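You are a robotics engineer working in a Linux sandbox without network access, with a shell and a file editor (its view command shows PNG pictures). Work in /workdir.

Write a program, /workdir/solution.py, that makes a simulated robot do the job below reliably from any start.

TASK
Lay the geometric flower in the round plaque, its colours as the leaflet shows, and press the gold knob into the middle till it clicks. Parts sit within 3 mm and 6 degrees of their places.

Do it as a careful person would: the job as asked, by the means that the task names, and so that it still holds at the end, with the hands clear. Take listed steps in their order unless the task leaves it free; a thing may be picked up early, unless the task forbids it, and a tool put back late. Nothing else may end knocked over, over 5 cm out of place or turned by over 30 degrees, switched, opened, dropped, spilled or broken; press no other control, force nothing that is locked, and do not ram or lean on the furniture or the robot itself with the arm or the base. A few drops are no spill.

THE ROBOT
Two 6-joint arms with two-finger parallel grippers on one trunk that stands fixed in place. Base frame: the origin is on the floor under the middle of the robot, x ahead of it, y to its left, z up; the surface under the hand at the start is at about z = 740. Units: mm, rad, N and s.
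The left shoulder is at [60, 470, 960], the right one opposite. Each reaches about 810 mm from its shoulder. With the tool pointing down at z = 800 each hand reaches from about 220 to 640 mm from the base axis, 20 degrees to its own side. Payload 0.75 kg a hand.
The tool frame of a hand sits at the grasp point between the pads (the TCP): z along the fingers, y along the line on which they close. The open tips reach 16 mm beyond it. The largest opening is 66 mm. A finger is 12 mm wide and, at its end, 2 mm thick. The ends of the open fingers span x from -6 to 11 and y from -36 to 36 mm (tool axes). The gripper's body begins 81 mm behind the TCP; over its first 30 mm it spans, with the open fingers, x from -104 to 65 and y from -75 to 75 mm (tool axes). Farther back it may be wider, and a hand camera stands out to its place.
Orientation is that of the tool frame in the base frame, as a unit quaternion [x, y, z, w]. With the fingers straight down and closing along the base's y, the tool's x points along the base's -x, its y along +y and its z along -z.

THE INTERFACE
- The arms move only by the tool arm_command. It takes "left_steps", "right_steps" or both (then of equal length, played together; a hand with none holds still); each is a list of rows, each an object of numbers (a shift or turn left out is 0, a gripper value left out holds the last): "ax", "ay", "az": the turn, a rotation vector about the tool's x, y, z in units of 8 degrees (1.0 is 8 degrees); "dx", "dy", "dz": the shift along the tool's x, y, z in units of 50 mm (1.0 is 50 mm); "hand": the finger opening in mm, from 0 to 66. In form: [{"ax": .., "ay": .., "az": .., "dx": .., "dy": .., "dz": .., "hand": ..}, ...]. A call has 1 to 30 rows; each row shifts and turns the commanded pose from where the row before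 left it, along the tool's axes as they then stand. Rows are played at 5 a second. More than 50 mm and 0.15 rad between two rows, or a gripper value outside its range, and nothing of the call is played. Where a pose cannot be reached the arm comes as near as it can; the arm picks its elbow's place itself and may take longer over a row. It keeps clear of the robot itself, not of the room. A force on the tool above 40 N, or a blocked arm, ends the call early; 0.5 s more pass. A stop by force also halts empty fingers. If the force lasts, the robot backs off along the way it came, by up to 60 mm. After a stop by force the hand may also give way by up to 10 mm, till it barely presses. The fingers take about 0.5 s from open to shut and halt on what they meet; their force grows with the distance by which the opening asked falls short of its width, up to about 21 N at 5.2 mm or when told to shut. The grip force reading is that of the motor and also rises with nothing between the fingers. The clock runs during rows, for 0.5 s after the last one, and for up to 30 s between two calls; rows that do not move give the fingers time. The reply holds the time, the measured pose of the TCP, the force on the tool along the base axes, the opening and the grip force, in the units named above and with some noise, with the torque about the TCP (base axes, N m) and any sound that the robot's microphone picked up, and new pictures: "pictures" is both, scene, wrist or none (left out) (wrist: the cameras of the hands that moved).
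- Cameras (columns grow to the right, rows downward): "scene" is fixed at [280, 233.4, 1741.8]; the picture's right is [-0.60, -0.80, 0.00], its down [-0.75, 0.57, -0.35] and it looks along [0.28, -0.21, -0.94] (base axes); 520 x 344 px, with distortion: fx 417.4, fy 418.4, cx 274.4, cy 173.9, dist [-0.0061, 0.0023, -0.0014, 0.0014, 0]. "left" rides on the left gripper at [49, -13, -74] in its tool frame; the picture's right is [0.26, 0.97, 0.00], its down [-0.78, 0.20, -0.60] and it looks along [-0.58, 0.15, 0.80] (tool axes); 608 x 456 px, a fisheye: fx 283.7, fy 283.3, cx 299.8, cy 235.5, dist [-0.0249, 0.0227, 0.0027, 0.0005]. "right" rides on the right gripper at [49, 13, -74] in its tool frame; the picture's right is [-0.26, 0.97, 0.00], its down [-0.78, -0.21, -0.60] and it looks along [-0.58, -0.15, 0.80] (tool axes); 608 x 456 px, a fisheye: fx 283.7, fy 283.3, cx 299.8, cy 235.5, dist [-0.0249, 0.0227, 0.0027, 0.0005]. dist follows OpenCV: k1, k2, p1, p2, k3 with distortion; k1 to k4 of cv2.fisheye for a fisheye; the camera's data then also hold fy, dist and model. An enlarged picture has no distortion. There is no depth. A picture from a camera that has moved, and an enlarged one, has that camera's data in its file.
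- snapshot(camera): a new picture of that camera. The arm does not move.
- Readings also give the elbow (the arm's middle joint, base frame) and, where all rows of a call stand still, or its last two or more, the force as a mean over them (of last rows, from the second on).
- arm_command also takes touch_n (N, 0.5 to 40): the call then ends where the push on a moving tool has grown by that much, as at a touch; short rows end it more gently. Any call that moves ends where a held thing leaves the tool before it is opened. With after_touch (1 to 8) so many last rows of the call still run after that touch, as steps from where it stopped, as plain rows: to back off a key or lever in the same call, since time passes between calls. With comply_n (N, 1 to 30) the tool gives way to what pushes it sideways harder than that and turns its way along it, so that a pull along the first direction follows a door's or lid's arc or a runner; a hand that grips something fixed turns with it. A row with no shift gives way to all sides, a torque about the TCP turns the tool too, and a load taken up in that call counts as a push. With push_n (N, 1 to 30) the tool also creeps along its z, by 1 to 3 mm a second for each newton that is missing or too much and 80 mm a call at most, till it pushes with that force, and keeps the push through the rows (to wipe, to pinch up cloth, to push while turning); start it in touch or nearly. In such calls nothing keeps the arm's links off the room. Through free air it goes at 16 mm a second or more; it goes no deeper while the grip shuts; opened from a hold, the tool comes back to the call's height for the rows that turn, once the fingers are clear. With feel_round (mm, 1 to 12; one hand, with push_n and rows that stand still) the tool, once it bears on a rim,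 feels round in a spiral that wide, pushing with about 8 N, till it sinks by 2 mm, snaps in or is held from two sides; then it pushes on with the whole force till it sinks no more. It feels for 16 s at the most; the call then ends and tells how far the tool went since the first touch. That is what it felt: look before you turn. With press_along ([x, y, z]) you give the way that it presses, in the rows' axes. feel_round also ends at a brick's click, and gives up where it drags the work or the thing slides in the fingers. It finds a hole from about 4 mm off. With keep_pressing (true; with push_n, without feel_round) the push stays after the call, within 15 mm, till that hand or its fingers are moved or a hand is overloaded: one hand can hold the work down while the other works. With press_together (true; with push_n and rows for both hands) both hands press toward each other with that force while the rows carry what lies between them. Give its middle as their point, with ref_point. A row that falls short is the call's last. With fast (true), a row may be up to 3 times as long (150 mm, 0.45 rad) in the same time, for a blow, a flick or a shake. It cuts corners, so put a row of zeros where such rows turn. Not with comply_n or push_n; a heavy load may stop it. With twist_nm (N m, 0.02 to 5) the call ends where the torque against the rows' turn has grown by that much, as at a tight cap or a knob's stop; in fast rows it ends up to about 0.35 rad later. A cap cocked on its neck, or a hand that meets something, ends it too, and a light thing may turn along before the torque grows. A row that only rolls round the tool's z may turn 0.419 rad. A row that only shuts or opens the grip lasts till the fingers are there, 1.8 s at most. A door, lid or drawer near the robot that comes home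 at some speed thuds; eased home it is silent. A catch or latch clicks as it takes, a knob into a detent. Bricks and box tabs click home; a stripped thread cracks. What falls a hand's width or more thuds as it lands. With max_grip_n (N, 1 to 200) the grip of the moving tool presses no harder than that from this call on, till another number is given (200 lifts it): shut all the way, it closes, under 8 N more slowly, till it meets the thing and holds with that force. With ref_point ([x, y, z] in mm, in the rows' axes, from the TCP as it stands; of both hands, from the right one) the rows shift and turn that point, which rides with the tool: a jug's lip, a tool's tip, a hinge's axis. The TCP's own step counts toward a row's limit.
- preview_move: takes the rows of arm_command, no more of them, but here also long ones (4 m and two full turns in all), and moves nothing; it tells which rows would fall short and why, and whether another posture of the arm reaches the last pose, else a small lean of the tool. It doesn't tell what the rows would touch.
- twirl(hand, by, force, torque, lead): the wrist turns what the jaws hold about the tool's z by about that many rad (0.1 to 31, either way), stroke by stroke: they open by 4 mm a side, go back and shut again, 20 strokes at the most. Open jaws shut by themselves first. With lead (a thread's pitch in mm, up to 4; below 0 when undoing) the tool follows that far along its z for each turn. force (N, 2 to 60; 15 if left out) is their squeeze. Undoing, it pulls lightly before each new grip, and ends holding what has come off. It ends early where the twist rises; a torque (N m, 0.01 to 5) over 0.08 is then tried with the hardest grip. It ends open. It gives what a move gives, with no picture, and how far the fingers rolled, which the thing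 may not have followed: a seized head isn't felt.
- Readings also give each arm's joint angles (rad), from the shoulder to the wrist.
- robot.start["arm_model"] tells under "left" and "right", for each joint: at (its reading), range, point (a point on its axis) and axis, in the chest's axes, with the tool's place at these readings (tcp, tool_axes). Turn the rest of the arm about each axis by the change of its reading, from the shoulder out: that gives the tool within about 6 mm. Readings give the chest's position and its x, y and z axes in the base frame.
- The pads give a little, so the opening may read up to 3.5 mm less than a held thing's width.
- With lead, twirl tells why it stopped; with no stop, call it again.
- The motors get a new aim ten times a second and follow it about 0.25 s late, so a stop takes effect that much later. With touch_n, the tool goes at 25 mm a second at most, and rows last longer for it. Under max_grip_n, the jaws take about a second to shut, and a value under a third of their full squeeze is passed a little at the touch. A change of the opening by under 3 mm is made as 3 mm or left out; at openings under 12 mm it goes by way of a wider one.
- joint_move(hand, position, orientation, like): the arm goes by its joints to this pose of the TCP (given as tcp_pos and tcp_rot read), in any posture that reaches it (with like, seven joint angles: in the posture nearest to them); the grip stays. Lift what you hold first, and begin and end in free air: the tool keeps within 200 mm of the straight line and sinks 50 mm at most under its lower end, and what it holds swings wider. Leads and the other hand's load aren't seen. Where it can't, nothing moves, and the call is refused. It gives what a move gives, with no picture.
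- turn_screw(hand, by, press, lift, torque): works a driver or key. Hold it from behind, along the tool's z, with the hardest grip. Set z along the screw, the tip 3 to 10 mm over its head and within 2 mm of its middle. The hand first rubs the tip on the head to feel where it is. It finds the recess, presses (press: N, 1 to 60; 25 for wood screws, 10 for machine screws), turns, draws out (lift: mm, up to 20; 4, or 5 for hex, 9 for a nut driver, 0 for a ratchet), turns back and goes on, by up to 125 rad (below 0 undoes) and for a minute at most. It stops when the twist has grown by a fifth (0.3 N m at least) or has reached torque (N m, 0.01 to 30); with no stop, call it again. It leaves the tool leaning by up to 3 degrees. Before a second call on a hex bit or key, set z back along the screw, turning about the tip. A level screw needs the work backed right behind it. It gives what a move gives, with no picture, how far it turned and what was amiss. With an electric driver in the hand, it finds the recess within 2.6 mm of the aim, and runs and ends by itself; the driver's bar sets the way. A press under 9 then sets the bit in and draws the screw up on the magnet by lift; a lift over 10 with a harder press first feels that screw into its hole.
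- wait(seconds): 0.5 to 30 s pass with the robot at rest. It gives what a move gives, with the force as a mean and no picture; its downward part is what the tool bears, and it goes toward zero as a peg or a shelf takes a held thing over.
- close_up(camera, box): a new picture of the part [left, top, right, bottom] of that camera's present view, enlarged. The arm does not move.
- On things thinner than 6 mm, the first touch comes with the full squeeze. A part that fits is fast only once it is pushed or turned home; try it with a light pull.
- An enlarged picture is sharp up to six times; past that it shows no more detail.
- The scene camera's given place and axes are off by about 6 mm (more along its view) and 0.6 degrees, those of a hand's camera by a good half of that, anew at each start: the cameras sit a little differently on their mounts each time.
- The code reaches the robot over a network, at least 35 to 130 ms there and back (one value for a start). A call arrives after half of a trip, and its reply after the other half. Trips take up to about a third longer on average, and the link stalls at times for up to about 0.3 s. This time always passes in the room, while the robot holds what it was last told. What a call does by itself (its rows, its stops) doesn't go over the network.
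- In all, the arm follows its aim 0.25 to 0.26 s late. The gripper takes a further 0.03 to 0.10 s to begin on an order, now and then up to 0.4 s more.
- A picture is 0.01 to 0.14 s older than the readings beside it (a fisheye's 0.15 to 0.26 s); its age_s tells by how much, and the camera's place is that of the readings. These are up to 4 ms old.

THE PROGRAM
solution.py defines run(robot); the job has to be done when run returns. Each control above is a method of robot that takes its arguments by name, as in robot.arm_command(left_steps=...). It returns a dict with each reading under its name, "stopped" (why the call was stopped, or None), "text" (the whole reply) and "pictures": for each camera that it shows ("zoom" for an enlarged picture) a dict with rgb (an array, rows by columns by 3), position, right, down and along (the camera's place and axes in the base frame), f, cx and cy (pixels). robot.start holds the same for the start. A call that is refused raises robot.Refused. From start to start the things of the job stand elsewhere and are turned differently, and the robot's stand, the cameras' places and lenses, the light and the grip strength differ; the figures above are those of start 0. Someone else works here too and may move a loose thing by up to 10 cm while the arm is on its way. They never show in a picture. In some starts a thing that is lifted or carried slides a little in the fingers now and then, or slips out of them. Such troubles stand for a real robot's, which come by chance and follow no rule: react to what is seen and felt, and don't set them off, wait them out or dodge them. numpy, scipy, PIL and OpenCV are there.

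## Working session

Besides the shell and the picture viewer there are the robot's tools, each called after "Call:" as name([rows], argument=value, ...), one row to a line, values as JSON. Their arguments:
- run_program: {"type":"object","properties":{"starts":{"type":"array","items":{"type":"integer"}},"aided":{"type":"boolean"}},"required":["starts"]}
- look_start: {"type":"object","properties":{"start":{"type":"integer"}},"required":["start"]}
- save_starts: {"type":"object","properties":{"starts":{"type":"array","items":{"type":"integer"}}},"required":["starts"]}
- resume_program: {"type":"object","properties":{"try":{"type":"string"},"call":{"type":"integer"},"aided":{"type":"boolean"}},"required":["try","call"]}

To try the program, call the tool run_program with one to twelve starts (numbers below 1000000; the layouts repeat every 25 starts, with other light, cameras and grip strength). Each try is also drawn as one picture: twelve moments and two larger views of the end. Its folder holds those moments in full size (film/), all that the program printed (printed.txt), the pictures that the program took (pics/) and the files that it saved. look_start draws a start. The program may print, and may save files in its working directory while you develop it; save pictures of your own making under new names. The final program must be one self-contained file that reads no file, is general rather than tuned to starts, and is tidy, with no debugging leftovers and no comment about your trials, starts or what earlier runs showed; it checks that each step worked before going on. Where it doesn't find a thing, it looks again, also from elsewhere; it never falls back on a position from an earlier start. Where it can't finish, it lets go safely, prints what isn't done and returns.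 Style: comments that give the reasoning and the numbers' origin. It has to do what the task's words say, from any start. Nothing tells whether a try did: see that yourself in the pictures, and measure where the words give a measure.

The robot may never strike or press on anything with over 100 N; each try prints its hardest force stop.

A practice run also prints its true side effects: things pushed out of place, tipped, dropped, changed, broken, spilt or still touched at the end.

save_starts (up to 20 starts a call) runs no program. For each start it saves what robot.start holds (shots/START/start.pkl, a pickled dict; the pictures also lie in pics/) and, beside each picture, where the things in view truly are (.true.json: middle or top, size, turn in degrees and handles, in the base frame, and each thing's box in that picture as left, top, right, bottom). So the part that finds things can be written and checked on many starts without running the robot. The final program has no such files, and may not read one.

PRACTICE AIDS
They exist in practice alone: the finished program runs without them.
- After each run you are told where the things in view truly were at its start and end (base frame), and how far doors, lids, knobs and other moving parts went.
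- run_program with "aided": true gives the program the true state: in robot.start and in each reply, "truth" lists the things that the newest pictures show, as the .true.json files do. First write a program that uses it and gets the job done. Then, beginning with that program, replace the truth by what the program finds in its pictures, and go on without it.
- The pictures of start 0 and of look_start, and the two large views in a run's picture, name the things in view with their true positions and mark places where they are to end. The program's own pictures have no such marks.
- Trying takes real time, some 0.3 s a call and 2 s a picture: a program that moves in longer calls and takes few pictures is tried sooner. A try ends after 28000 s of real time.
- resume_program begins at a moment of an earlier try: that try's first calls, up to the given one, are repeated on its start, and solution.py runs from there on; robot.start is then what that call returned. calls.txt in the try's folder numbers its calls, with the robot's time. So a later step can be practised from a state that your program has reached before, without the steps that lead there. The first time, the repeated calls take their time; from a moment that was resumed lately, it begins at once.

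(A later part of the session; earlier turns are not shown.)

```bash
cd /workdir/dev/src; cat 50_arm.py 55_calib.py
```

```text
class Trouble(Exception):
    """A step did not go as planned."""


class Link:
    """The robot's controls, with an ear on every reply."""

    def __init__(self, robot):
        self.robot, self.start, self.clicks = robot, robot.start, 0

    def call(self, control, **arguments):
        try:
            reply = getattr(self.robot, control)(**arguments)
        except self.robot.Refused as refusal:
            raise Trouble(f"the robot refused a call: {refusal}") from refusal
        self.clicks += len(re.findall(r"heard:.*(?:snap|click)", reply["text"]))
        return reply

    def picture(self, camera, box, white):
        if box is None:
            return Picture(self.call("snapshot", camera=camera)["pictures"][camera], white)
        return Picture(self.call("close_up", camera=camera, box=[int(v) for v in box])["pictures"]["zoom"], white)


POINTING_DOWN = np.diag([-1.0, 1.0, -1.0])
FINGERTIP = np.array([0.0, 0.0, 16.0])
# Outer points of the hand in the tool's frame: the fingers' rails, the camera, the box opposite, the wrist.
GRIPPER_BODY = np.array([(x, y * side, z) for side in (-1, 1) for x, y, z in
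                         ((25, 75, -81), (-25, 75, -81), (65, 25, -74), (-104, 30, -100), (40, 40, -160), (-40, 40, -160))])
STAND_FRONT, STAND_TOP = 172.0, 875.0
STIFFNESS = 1e3 * np.array([80, 330, 300, 30, 115, 30])


def tool_axes(yaw, fingers=-EZ):
    """Tool orientation with the fingers along a vector and the camera looking toward yaw."""
    return swing(-EZ, fingers) @ turn(EZ * yaw) @ POINTING_DOWN


def tool_yaw(R):
    return heading(-(swing(R[:, 2], -EZ) @ R)[:, 0])


class Arm:
    def __init__(self, link, side):
        self.link, self.side = link, side
        start = link.start
        model = start["arm_model"][side]
        points = np.array(model["point"])
        self.shoulder = points[1] + start["chest position"]
        self.upper, self.fore, self.hand = (
            np.linalg.norm(b - a) for a, b in ((points[1], points[3]), (points[3], points[5]), (points[5], model["tcp"])))
        upper_arm = unit(points[3] - points[1])
        self.lowest_elbow = math.asin(upper_arm[2]) - (model["range"][1][1] - model["at"][1])
        self.errors = np.zeros(15)
        self.white, self.load = None, None
        self.take(start)
        self.aim, self.slack, self.sag = self.read, np.zeros(6), np.zeros(6)
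        self.mount = self.read.inv() @ Picture(start["pictures"][side]).pose

    def take(self, reply):
        self.read = Pose(Rotation.from_quat(reply[self.side + "_tcp_rot"]).as_matrix(), reply[self.side + "_tcp_pos"])
        self.width = reply[self.side + "_width"]
        self.force = np.array(reply[self.side + "_contact_force"])

    def wrist(self, pose):
        return pose.p - self.hand * pose.R[:, 2]

    def stretch(self, pose):
        return np.linalg.norm(self.wrist(pose) - self.shoulder)

    def bearing(self, point):
        return heading(np.asarray(point)[:2] - self.shoulder[:2])

    def roll(self, pose):
        return wrap(tool_yaw(pose.R) - self.bearing(self.wrist(pose)))

    def joints(self, pose):
        """A point and the direction of each joint's axis, with the elbow up."""
        wrist = self.wrist(pose)
        span = self.stretch(pose)
        out = (wrist - self.shoulder) / span
        across = unit(np.cross(EZ, out))
        along = min((span ** 2 + self.upper ** 2 - self.fore ** 2) / (2 * span), self.upper - 1)
        elbow = self.shoulder + along * out + math.sqrt(self.upper ** 2 - along ** 2) * np.cross(out, across)
        forearm, fingers = unit(wrist - elbow), pose.R[:, 2]
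        return [(self.shoulder, EZ), (self.shoulder, across), (elbow, across),
                (wrist, forearm), (wrist, unit(np.cross(forearm, fingers))), (wrist, fingers)]

    def within_reach(self, read, margin=0.0):
        """Whether the joints can take this pose; margin is an angle left to the shoulder's stop."""
        if self.stretch(read) > self.upper + self.fore - 8 - 200 * margin or abs(self.roll(read)) > 2.9 - 3 * margin:
            return False
        body = read(GRIPPER_BODY)
        if ((body[:, 0] < STAND_FRONT) & (body[:, 2] < STAND_TOP)).any():
            return False
        _, (_, across), (elbow, _), (_, forearm), (_, wrist_axis), (_, fingers) = self.joints(read)
        # With the fingers in line with the forearm, two of the wrist's joints fall together.
        bend, spin = math.atan2(np.cross(forearm, fingers) @ across, forearm @ fingers), heading(wrist_axis @ read.R[:, [1, 0]])
        if not 0.2 + margin < bend < 2.0 or abs(spin) > 3.0 - 3 * margin:
            return False
        return math.asin((elbow[2] - self.shoulder[2]) / self.upper) > self.lowest_elbow + 0.01 + margin

    def reaches(self, pose, margin=0.04):
        return self.within_reach(self.reading(pose), margin)

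    def reaching(self, point, yaw=None, margin=0.06, least=0.0):
        """A tool pose at this point that leans outward no more than it has to."""
        out = self.bearing(point)
        for lean in np.arange(least, 0.8, 0.035):
            fingers = math.sin(lean) * level(out) - math.cos(lean) * EZ
            pose = Pose(tool_axes(out if yaw is None else yaw, fingers), point)
            if self.reaches(pose, margin):
                return pose
        raise Trouble(f"a place is beyond the {self.side} arm's reach")

    def tips_at(self, point, yaw, margin):
        """The same, with the fingertips at the point."""
        pose = self.reaching(point + EZ * FINGERTIP[2], yaw, margin + 0.01)
        return pose.shifted(point - pose(FINGERTIP))

    def jacobian(self, read):
        return np.array([np.r_[np.cross(axis, read.p - point), axis] for point, axis in self.joints(read)]).T

    def joint_changes(self, start, end):
        """How far each joint turns from a pose to one nearby."""
        return np.linalg.solve(self.jacobian(start), np.r_[end.p - start.p, turn_vector(end.R @ start.R.T)])

    def bent(self, read, angles):
        """The pose after each joint has turned by a small angle."""
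        fix = Pose()
        for (point, axis), angle in zip(self.joints(read), angles):
            R = turn(axis * angle)
            fix = fix @ Pose(R, point - R @ point)
        return fix @ read

    def dead_band(self, read):
        """How far each joint trails its aim by friction; at the shoulder this grows with the load."""
        return np.array([0.002, 2.8e-5 * np.linalg.norm((read.p - self.shoulder)[:2]), 0.005, 0.002, 0.002, 0.002])

    def true(self, read, errors=None):
        errors = self.errors if errors is None else errors
        return self.bent(read, errors[:6]).shifted(errors[6:9])

    def reading(self, pose):
        read = pose
        for _ in range(3):
            read = read @ self.true(read).inv() @ pose
        return read

    def camera_mount(self, errors):
        return Pose(turn(errors[9:12]) @ self.mount.R, self.mount.p + errors[12:15])

    @property
    def pose(self):
        return self.true(self.read)

    @property
    def lag(self):
        return self.read.p - self.aim.p

    def route(self, start, end, step):
        """Poses on a straight line; the roll is blended against the arm's plane, so never through its stop."""
        rolls = self.roll(start), self.roll(end)
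        lean = turn_vector(swing(start.R[:, 2], end.R[:, 2]))
        swung = abs(wrap(self.bearing(self.wrist(end)) - self.bearing(self.wrist(start))) + rolls[1] - rolls[0])
        count = max(1, math.ceil(np.linalg.norm(end.p - start.p) / step), math.ceil(math.hypot(swung, np.linalg.norm(lean)) / 0.115))
        poses = []
        for s in np.arange(1, count + 1) / count:
            p, fingers = start.p + s * (end.p - start.p), turn(s * lean) @ start.R[:, 2]
            yaw = self.bearing(p - self.hand * fingers) + rolls[0] + s * (rolls[1] - rolls[0])
            poses.append(Pose(tool_axes(yaw, fingers), p))
        return poses

    def rows(self, aims):
        """Rows of arm_command that lead through these aims, one a row unless a step is too long."""
        rows, last = [], self.aim
        for aim in aims:
            step = last.inv() @ aim
            spin = turn_vector(step.R)
            parts = max(1, math.ceil(np.linalg.norm(spin) / 0.145), math.ceil(np.linalg.norm(step.p) / 48))
            for k in range(parts):
                values = np.r_[turn(-spin * k / parts) @ step.p / 50, np.degrees(spin) / 8] / parts
                rows.append(dict(zip(("dx", "dy", "dz", "ax", "ay", "az"), map(float, values))))
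            last = aim
        return rows

    def play(self, aims, grip=None, rest=0):
        play({self: aims}, grip, rest)

    def move(self, *poses, step=35, grip=None, rest=0):
        aims = [self.aim]
        for pose in poses:
            aims += self.route(aims[-1], self.reading(pose), step)
        self.play(aims[1:], grip, rest)
        if rest:
            self.note_sag(1)

    def steer(self, *poses, force=None, step=8, grip=None):
        """Bring the tool itself, not just its aim, through these poses; force is what it shall push with."""
        reads, aims, slack = [self.read], [], self.slack
        for pose in poses:
            reads += self.route(reads[-1], self.reading(pose), step)
        for last, read in zip(reads, reads[1:]):
            slack = np.clip(slack - self.joint_changes(last, read) / 0.001, -1, 1)
            bend = 0 if force is None else self.jacobian(read)[:3].T @ force / STIFFNESS
            aims.append(self.bent(read, bend - self.sag - slack * self.dead_band(read)))
        self.play(aims, grip, rest=3)
        keep('steer', side=self.side, goal=reads[-1], start=reads[0], read=self.read, aim=self.aim, sag=self.sag.copy(), slack=self.slack.copy(), force=force, stretch=self.stretch(reads[-1]), F=self.force)
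        if force is None:
            self.note_sag(0.6)

    def note_sag(self, weight):
        sag = self.joint_changes(self.aim, self.read) - self.slack * self.dead_band(self.read)
        self.sag += weight * (sag / max(1, abs(sag).max() / 0.05) - self.sag)

    def feel_down(self, most):
        """After a move downward, go on down till the hand stops following; False if it met nothing.

        The arm gives by 1 mm for 2.3 N, so steps of 4 mm end with a push of 6 to 15 N.
        """
        for _ in range(math.ceil(most / 4)):
            height = self.read.p[2]
            self.play([self.aim.shifted(-4 * EZ)], rest=3)
            note('feel', f1(height - self.read.p[2]), f1(self.force))
            if height - self.read.p[2] < 1.5:
                return True
        return False

    def set_grip(self, width):
        self.play([], width, rest=2)

    def look(self, box=None):
        """A picture of the hand's camera; its pose is the true one as far as it is known."""
        picture = self.link.picture(self.side, box, self.white)
        picture.read = picture.pose @ self.mount.inv()
        picture.tool = self.true(picture.read)
        picture.pose = picture.tool @ self.camera_mount(self.errors)
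        return picture


def play(moves, grip=None, rest=0):
    """Send one arm or both through their aims; rest rows of standing still let them catch up."""
    rows = {arm: arm.rows(aims) for arm, aims in moves.items()}
    count = max(map(len, rows.values())) + rest
    for arm_rows in rows.values():
        arm_rows += [{"dx": 0.0} for _ in range(count - len(arm_rows))]
        if grip is not None:
            arm_rows[0]["hand"] = float(grip)
    link = next(iter(moves)).link
    for k in range(0, count, 30):
        reply = link.call("arm_command", **{arm.side + "_steps": rows[arm][k:k + 30] for arm in moves})
        for arm in moves:
            arm.take(reply)
        if reply["stopped"] or "out of reach" in reply["text"]:
            for arm in moves:
                arm.aim = arm.read
            raise Trouble(reply["stopped"] or "a hand fell short of its way")
    for arm, aims in moves.items():
        for aim in aims:
            arm.slack = np.clip(arm.slack - arm.joint_changes(arm.aim, aim) / arm.dead_band(aim), -1, 1)
            arm.aim = aim
def nearest_turn(pose, yaw):
    """The same plaque pose, turned by sixths so that its yaw is nearest to this one."""
    return pose @ Pose.flat(0, 0, 0, SIXTH * round(wrap(yaw - pose.yaw) / SIXTH))


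def see_plaque(picture, expected, ranges, filled=()):
    """The plaque's pose in the base frame as this picture has it, or None."""
    to_camera = picture.pose.inv()
    for span in ranges:
        guess = expected
        if span:
            guess = search_plaque(picture, expected.p[2], *(expected.p[k] + np.array([-span, span]) for k in (0, 1)), expected.yaw, filled)
        pose, agree = fit_plaque(picture, to_camera @ guess, (5, 4, 4, 2.5, 1.5, 0.8, 0.6) if span else (3, 2, 1.2, 0.8, 0.6))
        found = picture.pose @ pose
        note('plaque', span, agree, f1(found.p - expected.p), f1(eul(expected.inv() @ found)))
        if agree >= (130 if span else 95) and found.tilt < 0.15 and abs(found.p[2] - expected.p[2]) < 25:
            return nearest_turn(found, expected.yaw)
    return None


def fit_errors(arm, views, plaque, touch=None):
    """Joint offsets, base shift and camera mount that make all views agree on one plaque pose."""
    spread = np.r_[[0.04] * 6, [6.0] * 3, 0.007, 0.007, 0.001, [3.0] * 3]

    def misses(errors):
        mount, out = arm.camera_mount(errors), []
        for read, seen in views:
            camera = arm.true(read, errors) @ mount
            expected = plaque @ seen.inv()
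            out += [(camera.p - expected.p) / 0.5, turn_vector(camera.R @ expected.R.T) / 0.002]
        if touch:
            out.append([(mount @ touch).inv()(FINGERTIP)[2] / 0.1])
        return np.concatenate(out + [errors / spread])

    fit = least_squares(misses, arm.errors, x_scale=spread, loss="soft_l1", f_scale=2)
    errors = fit.x
    note(arm.side, 'dq', f2(np.degrees(errors[:6])), 'shift', f1(errors[6:9]), 'cam', f2(np.degrees(errors[9:12])), f1(errors[12:]), 'res', f1(abs(fit.fun[:6 * len(views)].reshape(-1, 6)).max(0)))
    if abs(fit.fun[:6 * len(views)]).max() > 8:
        raise Trouble("the views of the plaque do not agree")
    return fit.x


def grout_white(picture, plaque):
    """What white looks like to this camera: the lightest pixels of the mosaic are its grout."""
    rgb = TopView(picture, picture.pose.inv() @ plaque, (-85, 85), (-85, 85), 0.7).rgb.reshape(-1, 3)
    return rgb[rgb.min(1) >= np.percentile(rgb.min(1), 94)].mean(0)


def flattened(plaque):
    return Pose.flat(*plaque.p[:2], PLAQUE_Z, plaque.yaw)


def calibrate(arm, plaque):
    """Find where the hand and its camera truly are, from six views of the plaque and one touch on it."""
    def view(ranges):
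        picture = arm.look()
        seen = see_plaque(picture, plaque, ranges)
        if seen is None:
            raise Trouble("the plaque is not where it was seen")
        if arm.white is None:
            arm.white = grout_white(picture, seen)
        return picture.read, picture.pose.inv() @ seen

    arm.errors = np.zeros(15)
    bearing = arm.bearing(plaque.p)
    out, side = level(bearing), level(bearing + math.pi / 2)
    middle = plaque.p - out * max(0, (plaque.p - arm.shoulder) @ out - 545)
    views = []
    for ahead, aside, height, roll, lean in ((-40, 0, 130, 0, 0), (0, 60, 90, -2, 0), (20, 0, 80, 0, 0.25),
                                             (0, -60, 90, 2, 0), (-70, 0, 70, 0.6, -0.1), (0, 0, 70, -0.6, 0)):
        point = middle + ahead * out + aside * side + height * EZ
        point[0] = max(point[0], 300)
        arm.move(arm.reaching(point, bearing + roll, 0.03, lean), grip=66, rest=3)
        views.append(view((30, 15)))
    arm.errors = fit_errors(arm, views, plaque)
    # The views leave the fingertips' height open by about 7 mm, as the camera's mount is not exact.
    # They are set down on the olive ring, which has flat tiles 30 mm wide between the pockets.
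    spots = [p for p in (plaque(89 * level(k * SIXTH)) for k in range(6)) if p[0] > 300]
    spot = min(spots, key=lambda p: np.linalg.norm(p - arm.shoulder))
    top = arm.tips_at(spot, heading(plaque.p - spot), 0.1)
    arm.steer(top.shifted(EZ * 35), top.shifted(EZ * 10), step=15, grip=20)
    if not arm.feel_down(28):
        raise Trouble("the fingers did not touch the plaque")
    note('pressed', f1(arm.pose.p - top.p), f1(arm.lag), f1(arm.force))
    _, touch = view((0, 10))
    arm.move(top.shifted(EZ * 70), grip=66)
    arm.errors = fit_errors(arm, views, plaque, touch)
```

```bash
cd /workdir/dev/src; cat 60_scene.py 62_leaflet.py 65_grasp.py
```

```text
class SceneCamera:
    """The fixed camera. Its given pose is put right once, by the plaque lying level on the table."""

    def __init__(self, link):
        self.link, self.fix, self.white = link, Pose(), None
        self.whole = Picture(link.start["pictures"]["scene"])

    def look(self, points=None):
        """The whole view, or the part around these points enlarged."""
        box = None
        if points is not None:
            uv = self.whole.pixels((self.fix @ self.whole.pose).inv()(points))
            size = np.array(self.whole.rgb.shape[1::-1])
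            low = np.clip(uv.min(0), 0, size - 40)
            box = np.r_[low, np.clip(uv.max(0), low + 40, size)]
        picture = self.link.picture("scene", box, self.white)
        picture.pose = self.fix @ picture.pose
        return picture

    def area(self, xs, ys):
        return self.look(np.array([(x, y, TABLE_Z + 14) for x in xs for y in ys]))

    def plaque(self, yaw, filled):
        """The plaque's pose, with a yaw near this one, and an enlarged picture of it; or None."""
        rough = search_plaque(self.look(), PLAQUE_Z, np.array([250, 700]), np.array([-280, 320]), yaw, filled)
        picture = self.area(*(rough.p[k] + np.array([-135, 135]) for k in (0, 1)))
        pose, agree = fit_plaque(picture, picture.pose.inv() @ rough, (6, 5, 4, 4, 2.5, 1.5, 0.8, 0.6))
        seen = picture.pose @ pose
        note('scene plaque', agree, f1(seen.p), f1(eul(seen))); keep('scene', pic=picture, filled=list(filled), seen=seen)
        if agree < 130 or seen.tilt > 0.1 or abs(seen.p[2] - PLAQUE_Z) > 45:
            return None
        eye = picture.pose.p
        along = (seen.p - eye) * (PLAQUE_Z - seen.p[2]) / (seen.p[2] - eye[2])
        if self.white is None:
            self.white = grout_white(picture, seen)
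            self.fix = flattened(seen.shifted(along)) @ seen.inv()
            picture.white = self.white
        # In the picture handed on, the plaque lies exactly at the pose that is reported.
        plaque = flattened(seen.shifted(along))
        picture.pose = plaque @ pose.inv()
        return plaque, picture

    def parts(self):
        """All parts in view, as (kind, rough pose), from three enlarged strips of the table."""
        found = []
        for middle in (-370, 0, 370):
            xs, ys = (215, 730), (middle - 230, middle + 230)
            picture = self.area(xs, ys)
            for colour in ("yellow", "teal", "blue", "green"):
                found += spot_parts(picture, colour, xs, ys, TABLE_Z + 5)
        parts = []
        for kind, pose, _ in sorted(found, key=lambda f: -f[2]):
            if all(np.linalg.norm(pose.p[:2] - other.p[:2]) > 24 for _, other in parts):
                parts.append((kind, pose))
        return parts

    def wood(self, plaque):
        """Points of the boards."""
        picture = self.look()
        view = TopView(picture, picture.pose.inv() @ Pose.flat(0, 0, TABLE_Z + 6), (230, 730), (-480, 560), 5.0)
        r, g, b = np.moveaxis(np.log(view.rgb / self.white + 0.04), -1, 0)
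        mask = (r - g > 0.06) & (b - g < -0.12) & (np.linalg.norm(view.xy - plaque.p[:2], axis=2) > PLAQUE_RADIUS + 8)
        return view.xy[cv2.morphologyEx(mask.astype(np.uint8), cv2.MORPH_OPEN, np.ones((4, 4))) > 0]


def parking_poses(arm, eye):
    """Folded poses of an arm, first those that hide least of the work from the eye."""
    work = np.array([[530, 330], [530, 110], [530, -110], [530, -330], [370, 0]])

    def hidden(pose):
        elbow = arm.joints(pose)[2][0]
        points = np.array([pose.p, pose([-104, 0, -95]), arm.wrist(pose), (elbow + arm.wrist(pose)) / 2, elbow])
        shadow = eye + (points - eye) * (eye[2] - TABLE_Z) / np.maximum(eye[2] - points[:, 2:], 1)
        return np.maximum(0, 300 - np.linalg.norm(shadow[:, None, :2] - work, axis=2)).sum()

    bearings = -np.sign(arm.shoulder[1]) * np.radians([0, 25, 50, 70])
    return sorted((Pose(tool_axes(b), arm.shoulder + 220 * level(b) + EZ * 80) for b in bearings), key=hidden)
LEAFLET_X, LEAFLET_Z, LEAFLET_LEAN = 808.0, 873.0, 0.56
PRINT_SCALE = 93 / 248


def leaflet_plane(y, yaw=0.0):
    """A frame on the page, with x up the page: the print lies in it as the plaque lies before the robot."""
    return Pose(turn(EZ * yaw) @ turn(EY * (LEAFLET_LEAN - math.pi / 2)), (LEAFLET_X, y, LEAFLET_Z))


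def printed_flower(yaw, pitch):
    """How dark the finished flower is printed: white paper, pale mosaic, strong parts."""
    scale = PRINT_SCALE / pitch
    half = int(1.06 * PLAQUE_RADIUS * scale)
    image = np.zeros((2 * half + 1, 2 * half + 1), np.uint8)
    cv2.circle(image, (half, half), round(PLAQUE_RADIUS * scale), 80, -1, cv2.LINE_AA)
    for outline, place in POCKETS:
        corners = (Pose.flat(0, 0, 0, yaw) @ place)(lifted(outline))[:, :2] * scale + half
        cv2.fillConvexPoly(image, np.int32(16 * corners), 200, cv2.LINE_AA, 4)
    return image.astype(np.float32)


def read_flower(picture, y, pitch=1.5):
    """The leaflet's finished flower as its turn and the kind of part in each pocket, or None."""
    best = (0,)
    for leaflet_yaw in np.arange(-5, 6) * 0.05:
        view = TopView(picture, picture.pose.inv() @ leaflet_plane(y, leaflet_yaw), (-190, 60), (-340, 340), pitch)
        dark = -np.log(view.rgb.min(2) + 8)
        for yaw in np.arange(12) * SIXTH / 12:
            drawn = printed_flower(yaw, pitch)
            _, score, _, corner = cv2.minMaxLoc(cv2.matchTemplate(dark, drawn, cv2.TM_CCOEFF_NORMED))
            if score > best[0]:
                best = score, view, yaw, np.add(corner, len(drawn) // 2)
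    score, view, yaw, middle = best
    spots = Pose.flat(*middle, 0, yaw)([place.p * PRINT_SCALE / pitch for _, place in POCKETS[:12]])
    colours = np.array([cv2.getRectSubPix(view.rgb, (3, 3), (x, y)).mean((0, 1)) for x, y, _ in spots])
    kinds = []
    for ring, (first, second) in ((colours[:6], (YELLOW, TEAL)), (colours[6:], (BLUE, GREEN))):
        likeness = colour_contrast(ring, first.colour) - colour_contrast(ring, second.colour)
        ranked = np.sort(likeness)
        note('leaflet', f2(score), f1(math.degrees(yaw)), f1(view.place(*middle)), f2(likeness))
        # There are three parts of each colour, so the ring has to fall into two clear threes.
        if score < 0.5 or ranked[3] - ranked[2] < max(0.3, 0.4 * np.ptp(ranked)):
            return None
        kinds += [first if value > ranked[2] else second for value in likeness]
    return yaw, kinds + [KNOB]
TIP_HEIGHT = 8.5
# Points of an open finger, from its pad outward: it tapers from 9 mm to 3 mm over its last 26 mm.
FINGER = np.array([(x, y, z) for x in (-7, 2, 11) for z, thick in ((16, 3), (8, 5), (0, 7), (-10, 9)) for y in (0, thick)], float)


def grasp_pose(flip, pitch):
    """The tool in a part's frame: pads on its flats, leaning along its length."""
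    R = turn(EY * pitch) @ tool_axes(flip)
    return Pose(R, EZ * (TIP_HEIGHT + 3 * abs(math.sin(pitch))) - R @ FINGERTIP)


class Grasp:
    """A way to take a part: the tool in the part's frame as it comes, and once the pads have squared the part."""

    def __init__(self, kind, flip, pitch, yaw, twist, roll, gap):
        self.key, self.lengthwise = (flip, pitch), yaw != 0 and not kind.round
        self.hold = Pose(turn(EZ * yaw * self.lengthwise)) @ grasp_pose(flip, pitch)
        extent = (lifted(kind.outline) @ turn(EZ * (yaw + twist)))[:, 1]
        self.width, self.opening = np.ptp(extent), min(66.0, np.ptp(extent) + 2 * gap)
        middle = level(yaw + twist + math.pi / 2) * (extent.max() + extent.min()) / 2
        R = turn(EZ * (yaw + twist)) @ turn(EX * roll) @ grasp_pose(flip, pitch).R
        self.approach = Pose(R, self.hold(FINGERTIP) + middle - R @ FINGERTIP)
        self.cost = 3 * pitch ** 2 + 4 * abs(twist) + 7 * abs(roll) + 3 * self.lengthwise + 0.15 * (8 - gap)


def all_grasps(kind):
    """A petal turns square between closing pads from 20 degrees off. Its pointed ends give no such hold."""
    flips, pitches = (0, math.pi), np.radians(np.arange(-48, 49, 4))
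    if kind is KNOB:
        # The camera is kept 25 degrees or more off the knob's axis, so that the rim shows how it is held.
        ways, flips, pitches = [(yaw, 0, 0) for yaw in np.arange(18) * math.pi / 9], (0,), pitches[pitches < 0.1]
    else:
        ways = ([(0, twist, roll) for twist in (0, -0.17, 0.17, -0.35, 0.35) for roll in (0, -0.17, 0.17)]
                + [(math.pi / 2, 0, roll) for roll in (0, -0.12, 0.12)])
    grasps = [Grasp(kind, flip, pitch, *way, gap) for flip in flips for pitch in pitches for way in ways for gap in (8, 4.5)]
    return sorted(grasps, key=lambda grasp: grasp.cost)


def body_is_clear(tool, top):
    return tool(GRIPPER_BODY)[:, 2].min() > top


def finger_room(tool, opening, parts):
    """Least sideways distance between the open fingers and these parts."""
    points = tool(np.vstack([(FINGER + [0, opening / 2, 0]) * [1, side, 1] for side in (-1, 1)]))
    room = 99.0
    for kind, pose in parts:
        local = pose.inv()(points)
        local = local[local[:, 2] < kind.height + 4]
        room = ((local[:, None, :2] - kind.outline) * kind.normals).sum(2).max(1).min(initial=room)
    return room


class Seat:
    """A part's way into a pocket: pointed end first, like a foot into a shoe.

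    The pocket leaves 0.5 mm a side, and the arm comes to rest about 1 mm from where it is sent. But held
    back by 4 mm, a dipped point has over 2 mm of room a side; pushed forward, it is centred by the pocket's
    corner, and as the part comes level its sides follow.
    """

    def __init__(self, kind, index, yaw, nose):
        self.index, self.nose = index, nose
        self.place = POCKETS[index][1] @ Pose.flat(0, 0, 0, yaw)
        self.length = (kind.outline[:, 0] * nose).max()
        # With the point 4.5 mm deep, the part's widest place then meets the rim.
        self.tilt = min(0.15, 4.5 / (self.length + 5))
        self.back = 3.0 if kind.round else 4.0

    def pose(self, tilt, back, depth):
        """The part in the plaque's frame, with these shares of the tilt and of the way back, and its point so deep."""
        point = Pose(turn(EY * self.nose * self.tilt * tilt), [self.nose * (self.length - self.back * back), 0, -depth])
        return self.place @ point @ Pose(p=[-self.nose * self.length, 0, 0])


def all_seats(kind, index):
    """The knob may go in at each sixth of a turn: the fingers then stand between the petals' points."""
    if kind.turns == 1:
        return [Seat(kind, index, 0, -1)]
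    turns = 6 if kind is KNOB else 2
    return [Seat(kind, index, k * 2 * math.pi / turns, nose) for k in range(turns) for nose in (-1, 1)]


def strain(arm, tool):
    """The cost of a nearly straight elbow, with which the arm follows its aim badly."""
    return 0.02 * max(0, arm.stretch(tool) - 570)


def best_seat(arm, plaque, seats, hold):
    """The seat that a part, held like this, can be brought into with the hand most upright; or None."""
    best = None, 9.0
    for seat in seats:
        tools = [plaque @ seat.pose(*stage) @ hold for stage in ((1, 1, 3), (0, 0, POCKET_DEPTH))]
        cost = max(math.pi - tool.tilt + strain(arm, tool) for tool in tools) + 0.05 * abs(arm.roll(tools[1]))
        if cost < best[1] and all(body_is_clear(tool, PLAQUE_Z + 20) and arm.reaches(tool, 0.06) for tool in tools):
            best = seat, cost
    return best[0]


def choose_grasp(arm, kind, pose, others, plaque, seats):
    """The cheapest grasp, and whether it leads straight into a seat. If not, the part has to be laid down nearer."""
    leads, best = {}, (None, False, 99.0)
    others = [(k, p) for k, p in others if np.linalg.norm(p.p - pose.p) < 90]
    for grasp in kind.grasps:
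        if grasp.cost >= best[2]:
            break
        tool = pose @ grasp.approach
        if not (body_is_clear(tool, TABLE_Z + 28) and arm.reaches(tool, 0.03)):
            continue
        if not grasp.lengthwise and grasp.key not in leads:
            leads[grasp.key] = best_seat(arm, plaque, seats, grasp.hold) is not None
        direct = not grasp.lengthwise and leads[grasp.key]
        cost = grasp.cost + (0 if direct else 3) + strain(arm, tool) + 0.6 * max(0, 4 - finger_room(tool, grasp.opening, others))
        if cost < best[2]:
            best = grasp, direct, cost
    return best


for _kind in KINDS:
    _kind.grasps = all_grasps(_kind)
```

```bash
cd /workdir/dev/src; cat 70_job.py 75_slide.py
```

```text
CARRY_Z = PLAQUE_Z + 38
CLOSE_VIEW = [170, 70, 430, 330]
NO_FORCE = np.zeros(3)


def raised(pose, z):
    """A tool pose moved straight up or down so that its fingertips are at this height."""
    return pose.shifted(EZ * (z - pose(FINGERTIP)[2]))


def apart(a, b):
    return np.linalg.norm(a[:2] - b[:2])


def same_turn(kind, pose, yaw):
    """The same part, with its frame turned by its symmetry to lie nearest to this yaw."""
    off = wrap(yaw - pose.yaw)
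    return pose @ Pose.flat(0, 0, 0, off if kind.round else off - wrap(off, 2 * math.pi / kind.turns))


def lies_in(picture, kind, place):
    """Whether the picture shows this kind of part lying level in the pocket with this pose.

    A part in its pocket is within 0.5 mm and 1.5 degrees; the limits leave room for the fit's own error.
    """
    to_camera = picture.pose.inv()
    start = to_camera @ place
    # From afar, a blurred edge passes for a change of distance; that is taken out again along the view.
    loose = 0.7 * (np.linalg.norm(start.p) / 150) ** 2
    prior = near(start, to_camera.R, (FREE, FREE, loose, 0.002, 0.002, 0.1 if kind.round else FREE))
    pose, share = fit_part(picture, kind.sunk, start, (4, 3, 2, 1.2, 0.7, 0.5), prior)
    off, view = start.inv() @ pose, start.inv().p
    aside = np.linalg.norm(off.p - view * off.p[2] / view[2])
    note('seated', kind.name, f1(off.p), f1(eul(off)[2]), f2(share), 'aside', f1(aside))
    keep('seated', pic=picture, name=kind.name, place=place)
    return share > (0.35 if kind.round else 0.55) and aside < 2.5 and (kind.round or abs(off.yaw) < 0.06)


class Table:
    """The arms, the cameras, and what is known of the things on the table."""

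    def __init__(self, robot):
        self.link = Link(robot)
        self.arms = self.left, self.right = Arm(self.link, "left"), Arm(self.link, "right")
        self.scene = SceneCamera(self.link)
        self.parked = {}  # arm: which of its parking poses it is in
        self.plaque = self.home = self.goal = None  # where the plaque is, was found, and is worked on
        self.pattern = []  # the kind of part that belongs in each pocket
        self.hands = {}  # kind: the arm that lays it
        self.seated, self.clicks_before_knob = set(), math.inf
        self.loose, self.wood = [], np.zeros((0, 2))
        self.missed = []  # places where a part was looked for in vain
        self.draws, self.drawn, self.stale = 0, 0, True

    @property
    def clicked(self):
        """Whether a click was heard since the knob came to its hole."""
        return self.link.clicks > self.clicks_before_knob

    def pocket(self, index):
        return self.plaque @ POCKETS[index][1]

    def open_pockets(self, kind):
        return [k for k, wanted in enumerate(self.pattern) if wanted is kind and k not in self.seated]

    def lift(self, arm):
        if arm.pose(FINGERTIP)[2] < CARRY_Z - 4:
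            arm.steer(raised(arm.pose, CARRY_Z), step=12)

    def let_go(self, arm):
        """Take the load off the arm, so that it doesn't spring aside, open a little, and rise."""
        if arm.pose(FINGERTIP)[2] < CARRY_Z - 4:
            arm.steer(arm.pose, force=NO_FORCE)
        if arm.width > 5:
            arm.set_grip(min(66, arm.width + 7))
        arm.load = None
        self.lift(arm)

    def park(self, arm, choice=0):
        if self.parked.get(arm) == choice:
            return
        self.lift(arm)
        home = parking_poses(arm, self.scene.whole.pose.p)[choice]
        # Never lower than the start on the way: beside the table there may be furniture.
        arm.play(arm.route(arm.aim, home.shifted(EZ * max(0, arm.aim.p[2] - home.p[2])), 45) + [home], grip=66, rest=2)
        self.parked[arm] = choice

    def unpark(self, arm):
        if self.parked.pop(arm, None) is not None:
            point = np.array([380, 0.6 * arm.shoulder[1], 940])
            arm.move(Pose(tool_axes(arm.bearing(point)), point), step=45, rest=2)

    def use(self, arm):
        """Clear the way for this arm."""
        self.park(self.right if arm is self.left else self.left)
        self.unpark(arm)
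        return arm

    def travel(self, arm, pose, grip=None):
        """Over everything on the table to a point above this pose."""
        self.lift(arm)
        arm.steer(raised(pose, max(pose(FINGERTIP)[2], CARRY_Z)), step=35, grip=grip)

    def lookouts(self, arms):
        """Pictures from high above the table by the hands' cameras, for what the scene camera misses."""
        for arm in arms:
            for x, y in ((340, 110), (430, 330), (330, 290)):
                self.use(arm).move(arm.reaching(np.array([x, y * np.sign(arm.shoulder[1]), 950]), 0.0), grip=66, rest=3)
                yield arm.look()

    def survey(self):
        """Fold the arms away and find the plaque and the parts."""
        for choice in range(4):
            for arm in self.arms:
                self.park(arm, choice)
            found = self.scene.plaque(self.plaque.yaw if self.plaque else 0.0, self.seated)
            if found:
                break
        else:
            raise Trouble("the plaque is not in sight")
        self.plaque, picture = found
        self.seated = {k for k in self.seated
                       if lies_in(picture, self.pattern[k], self.pocket(k)) or self.clicked and self.pattern[k] is KNOB}
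        self.wood, self.loose = self.scene.wood(self.plaque), []
        self.add_loose(self.scene.parts(), picture.pose.p)
        self.stale = False

    def add_loose(self, parts, eye):
        """Note parts that were spotted as if on a board. On the plaque they are 15 mm higher, so nearer to the eye."""
        for kind, pose in parts:
            view = eye - pose(EZ * kind.height / 2)
            higher = pose.shifted(view * 15 / view[2])
            if apart(higher.p, self.plaque.p) < PLAQUE_RADIUS:
                pose = higher
            if (all(apart(pose.p, self.pocket(k).p) > 12 for k in self.seated)
                    and all(apart(pose.p, other.p) > 24 for _, other in self.loose)):
                self.loose.append((kind, pose))

    def support(self, point):
        """Height of what a loose part lies on, to within 6 mm."""
        return PLAQUE_Z - 2 if apart(point, self.plaque.p) < PLAQUE_RADIUS else TABLE_Z + 5

    def known_parts(self):
        return self.loose + [(self.pattern[k].sunk, self.pocket(k)) for k in self.seated]

    def find(self, picture, kind, rough, reach):
        """The pose of a part within reach of a rough one, as a hand's camera sees it; or None."""
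        xs, ys = (rough.p[k] + np.array([-reach - 40, reach + 40]) for k in (0, 1))
        spotted = [pose for other, pose, _ in spot_parts(picture, kind.colour, xs, ys, self.support(rough.p)) if other is kind]
        best, most = None, 0.55
        for pose in [rough] + sorted(spotted, key=lambda pose: apart(pose.p, rough.p)):
            # A fit that began far off may stop half way; a second one from there ends it.
            for _ in range(1 if kind.round else 2):
                if most < 0.78 + 0.09 * (not kind.round) and apart(pose.p, rough.p) < reach:
                    pose, share = measure_part(picture, kind, pose)
                    note('find', kind.name, f1(pose.p), f1(eul(pose)), f2(share))
                    # A free tilt lets a wrong fit match more edge, so it has to show more.
                    share -= 0.17 * (pose.tilt > 0.06)
                    if share > most and all(apart(pose.p, self.pocket(k).p) > 12 for k in self.seated):
                        best, most = pose, share
        keep('find', pic=picture, name=kind.name, rough=rough, best=best, share=most)
        return best

    def miss(self, kind, place, what):
        """The trouble to raise when a part can't be taken here; next time another one is tried first."""
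        self.missed.append(place)
        return Trouble(f"a {kind.name} {what}")

    def see_plaque(self, picture):
        plaque = see_plaque(picture, self.plaque, (0, 25), self.seated)
        if plaque is None:
            keep('noplaque', pic=picture, plaque=self.plaque, seated=list(self.seated))
            raise Trouble("the plaque is not where it was seen")
        self.plaque = flattened(plaque)
        return plaque
def segment_distances(points, a, b):
    s = np.clip((points - a) @ (b - a) / ((b - a) @ (b - a) + 1e-9), 0, 1)
    return np.linalg.norm(points - a - s[:, None] * (b - a), axis=1)


def arm_for(table, kind):
    """The arm on whose side most loose parts of a kind lie."""
    return table.left if sum(pose.p[1] for other, pose in table.loose if other is kind) > 0 else table.right


def working_place(table):
    """Where the plaque should lie for the arms to reach all pockets, with a free way there."""
    obstacles = np.vstack([table.wood] + [pose(lifted(kind.outline))[:, :2] for kind, pose in table.loose])
    rings = [(arm_for(table, kind), WIDE_RING if kind.turns == 1 else SLIM_RING + 20) for kind in KINDS]

    def cost(goal):
        gap = segment_distances(obstacles, table.plaque.p[:2], goal).min(initial=999) - PLAQUE_RADIUS
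        return max(apart(goal, arm.shoulder) + ring for arm, ring in rings) + 2 * max(0, 14 - gap)

    goal = min((np.array([x, y], float) for x in range(362, 400, 6) for y in range(-60, 70, 5)), key=cost)
    return Pose.flat(*goal, PLAQUE_Z, table.plaque.yaw)


def pushing_pose(arm, tips, resting):
    """For drawing, the hands turn their narrow camera sides to each other; for pushing, the cameras face the plaque."""
    return arm.tips_at(tips, np.sign(arm.shoulder[1]) * (1.1 if resting else 0.1), 0.06)


def set_fingers(table, spots, resting):
    """Lower each hand's closed fingertips at its spot in the plaque's frame: onto a pocket's floor, or half way down the rim."""
    plaque = table.plaque
    for arm, spot in zip(table.arms, spots):
        table.unpark(arm)
        table.travel(arm, pushing_pose(arm, plaque(spot) + EZ * 50, resting), grip=66)
    for arm, spot in zip(table.arms, spots):
        arm.steer(pushing_pose(arm, plaque(spot) + EZ * 28, resting))
        seen = table.see_plaque(arm.look())
        if apart(seen.p, plaque.p) > 20:
            raise Trouble("the plaque has been moved")
        top = pushing_pose(arm, seen(spot), resting)
        arm.steer(top.shifted(EZ * 16), grip=0)
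        if resting:
            arm.steer(top.shifted(-EZ * POCKET_DEPTH), force=-3 * EZ, step=5)
        else:
            arm.steer(top.shifted(-EZ * PLAQUE_HEIGHT / 2), force=NO_FORCE, step=5)
        note('fingers', f1(arm.pose.p - top.p), f1(arm.lag), f1(math.degrees(math.pi - arm.pose.tilt)))
        if arm.pose.p[2] > top.p[2] - 3:
            raise Trouble("the fingers came down on the plaque's top")


def slide(table, goal, resting):
    """Move the plaque to a goal with both hands' fingertips, against its friction of about 15 N.

    One arm alone is too soft across its plane for that; two brace each other. They still trail by
    centimetres, so each stroke adds what is missing. It ends early if a finger rides up or an arm is held back.
    """
    arms = table.arms

    def tips():
        return np.array([arm.pose(FINGERTIP) for arm in arms])

    starts = tips()
    ways = (goal @ table.plaque.inv())(starts) - starts
    ways += 10 * unit(ways)  # the room between the fingers and what they push on
    # Pushing runs along the arms' stiff planes, where long strokes would drive the force up to the robot's stop.
    stroke = 25 if resting else 11
    length = np.linalg.norm(ways, axis=1).max()
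    leans = [pushing_pose(arm, start, resting).R for arm, start in zip(arms, starts)]
    for count in range(int(1.7 * length / stroke) + 6):
        now = tips()
        done = ((now - starts) * ways).sum() / (ways * ways).sum() * length
        note('slide', f1(done), f1(now), [(f1(a.lag), f1(a.force)) for a in arms])
        if done > length - 3 or max(np.linalg.norm(arm.lag) for arm in arms) > 62 or (now - starts)[:, 2].max() > 7:
            break
        wanted = starts + ways * min(1, (done + stroke) / length)
        # The plaque fixes the distance between the hands, so they are moved as one rigid body.
        spin = wrap(heading(wanted[0] - wanted[1]) - heading(now[0] - now[1]))
        strokes = (wanted - now).mean(0) + 0.5 * spin * np.cross(EZ, now - now.mean(0))
        # The first pull lifts resting fingers by 2 mm; to press them down any further would only add friction.
        strokes[:, 2] = -1.0 * (count < 2) if resting else 0.7 * (wanted - now)[:, 2]
        moves = {}
        for k, arm in enumerate(arms):
            lean = pushing_pose(arm, wanted[k], resting).R
            change, leans[k] = turn_vector(lean @ leans[k].T), lean
            moves[arm] = [Pose(turn(s * change) @ arm.aim.R, arm.aim(FINGERTIP) + s * strokes[k]) @ Pose(p=-FINGERTIP)
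                          for s in (1 / 3, 2 / 3, 1)]
        play(moves, rest=2)
    # The load is taken off before the fingers rise, or they would spring forward.
    play({arm: arm.route(arm.aim, arm.read.shifted(-3 * unit(way)), 15) for arm, way in zip(arms, ways)}, rest=2)
    play({arm: [arm.aim.shifted(EZ * z) for z in (15, 30, 45, 60)] for arm in arms})
    table.stale = True


def draw_in(table):
    """Draw the plaque to its working place by two empty outer pockets. True once it is there, or as near as it gets."""
    plaque = table.plaque
    if not table.drawn:
        table.home, table.goal = plaque, working_place(table)
    travel = table.goal.p - plaque.p
    spots = [POCKETS[k][1]([8, 0, 0]) for k in range(6, 12) if k not in table.seated]
    pairs = [(a, b) for a in spots for b in spots if (plaque(a) - plaque(b))[1] > 150]
    note('DRAW', f1(plaque.p), f1(math.degrees(plaque.yaw)), 'goal', f1(table.goal.p), f1(math.degrees(table.goal.yaw)))
    there = np.linalg.norm(travel) < 15 + 10 * table.drawn and abs(wrap(plaque.yaw - table.goal.yaw)) < 0.3
    if there or not pairs or table.draws >= 6:
        return True
    table.draws += 1

    def cost(pair):
        """The arms pull best side by side and at about 530 mm from their shoulders."""
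        points = plaque(pair) + travel / 2
        return sum(abs(apart(p, arm.shoulder) - 530) for p, arm in zip(points, table.arms)) + 0.3 * np.ptp(points[:, 0])

    set_fingers(table, min(pairs, key=cost), True)
    table.drawn += 1
    slide(table, table.goal, True)
    return False


def push_back(table):
    """Push the plaque back to where it was found. True once it is there."""
    travel = table.home.p - table.plaque.p
    note('BACK', f1(table.plaque.p), f1(math.degrees(table.plaque.yaw)), 'home', f1(table.home.p), f1(math.degrees(table.home.yaw)))
    if np.linalg.norm(travel) < 35:
        return True
    # At 50 degrees to each side the fingers cradle the disc, and each arm pushes along its stiff plane.
    behind = math.pi + np.clip(0.6 * heading(travel), -0.3, 0.3) - table.plaque.yaw
    set_fingers(table, [(PLAQUE_RADIUS + 14) * level(behind + side) for side in (-0.87, 0.87)], False)
    slide(table, table.plaque.shifted(travel), False)
    return False
```

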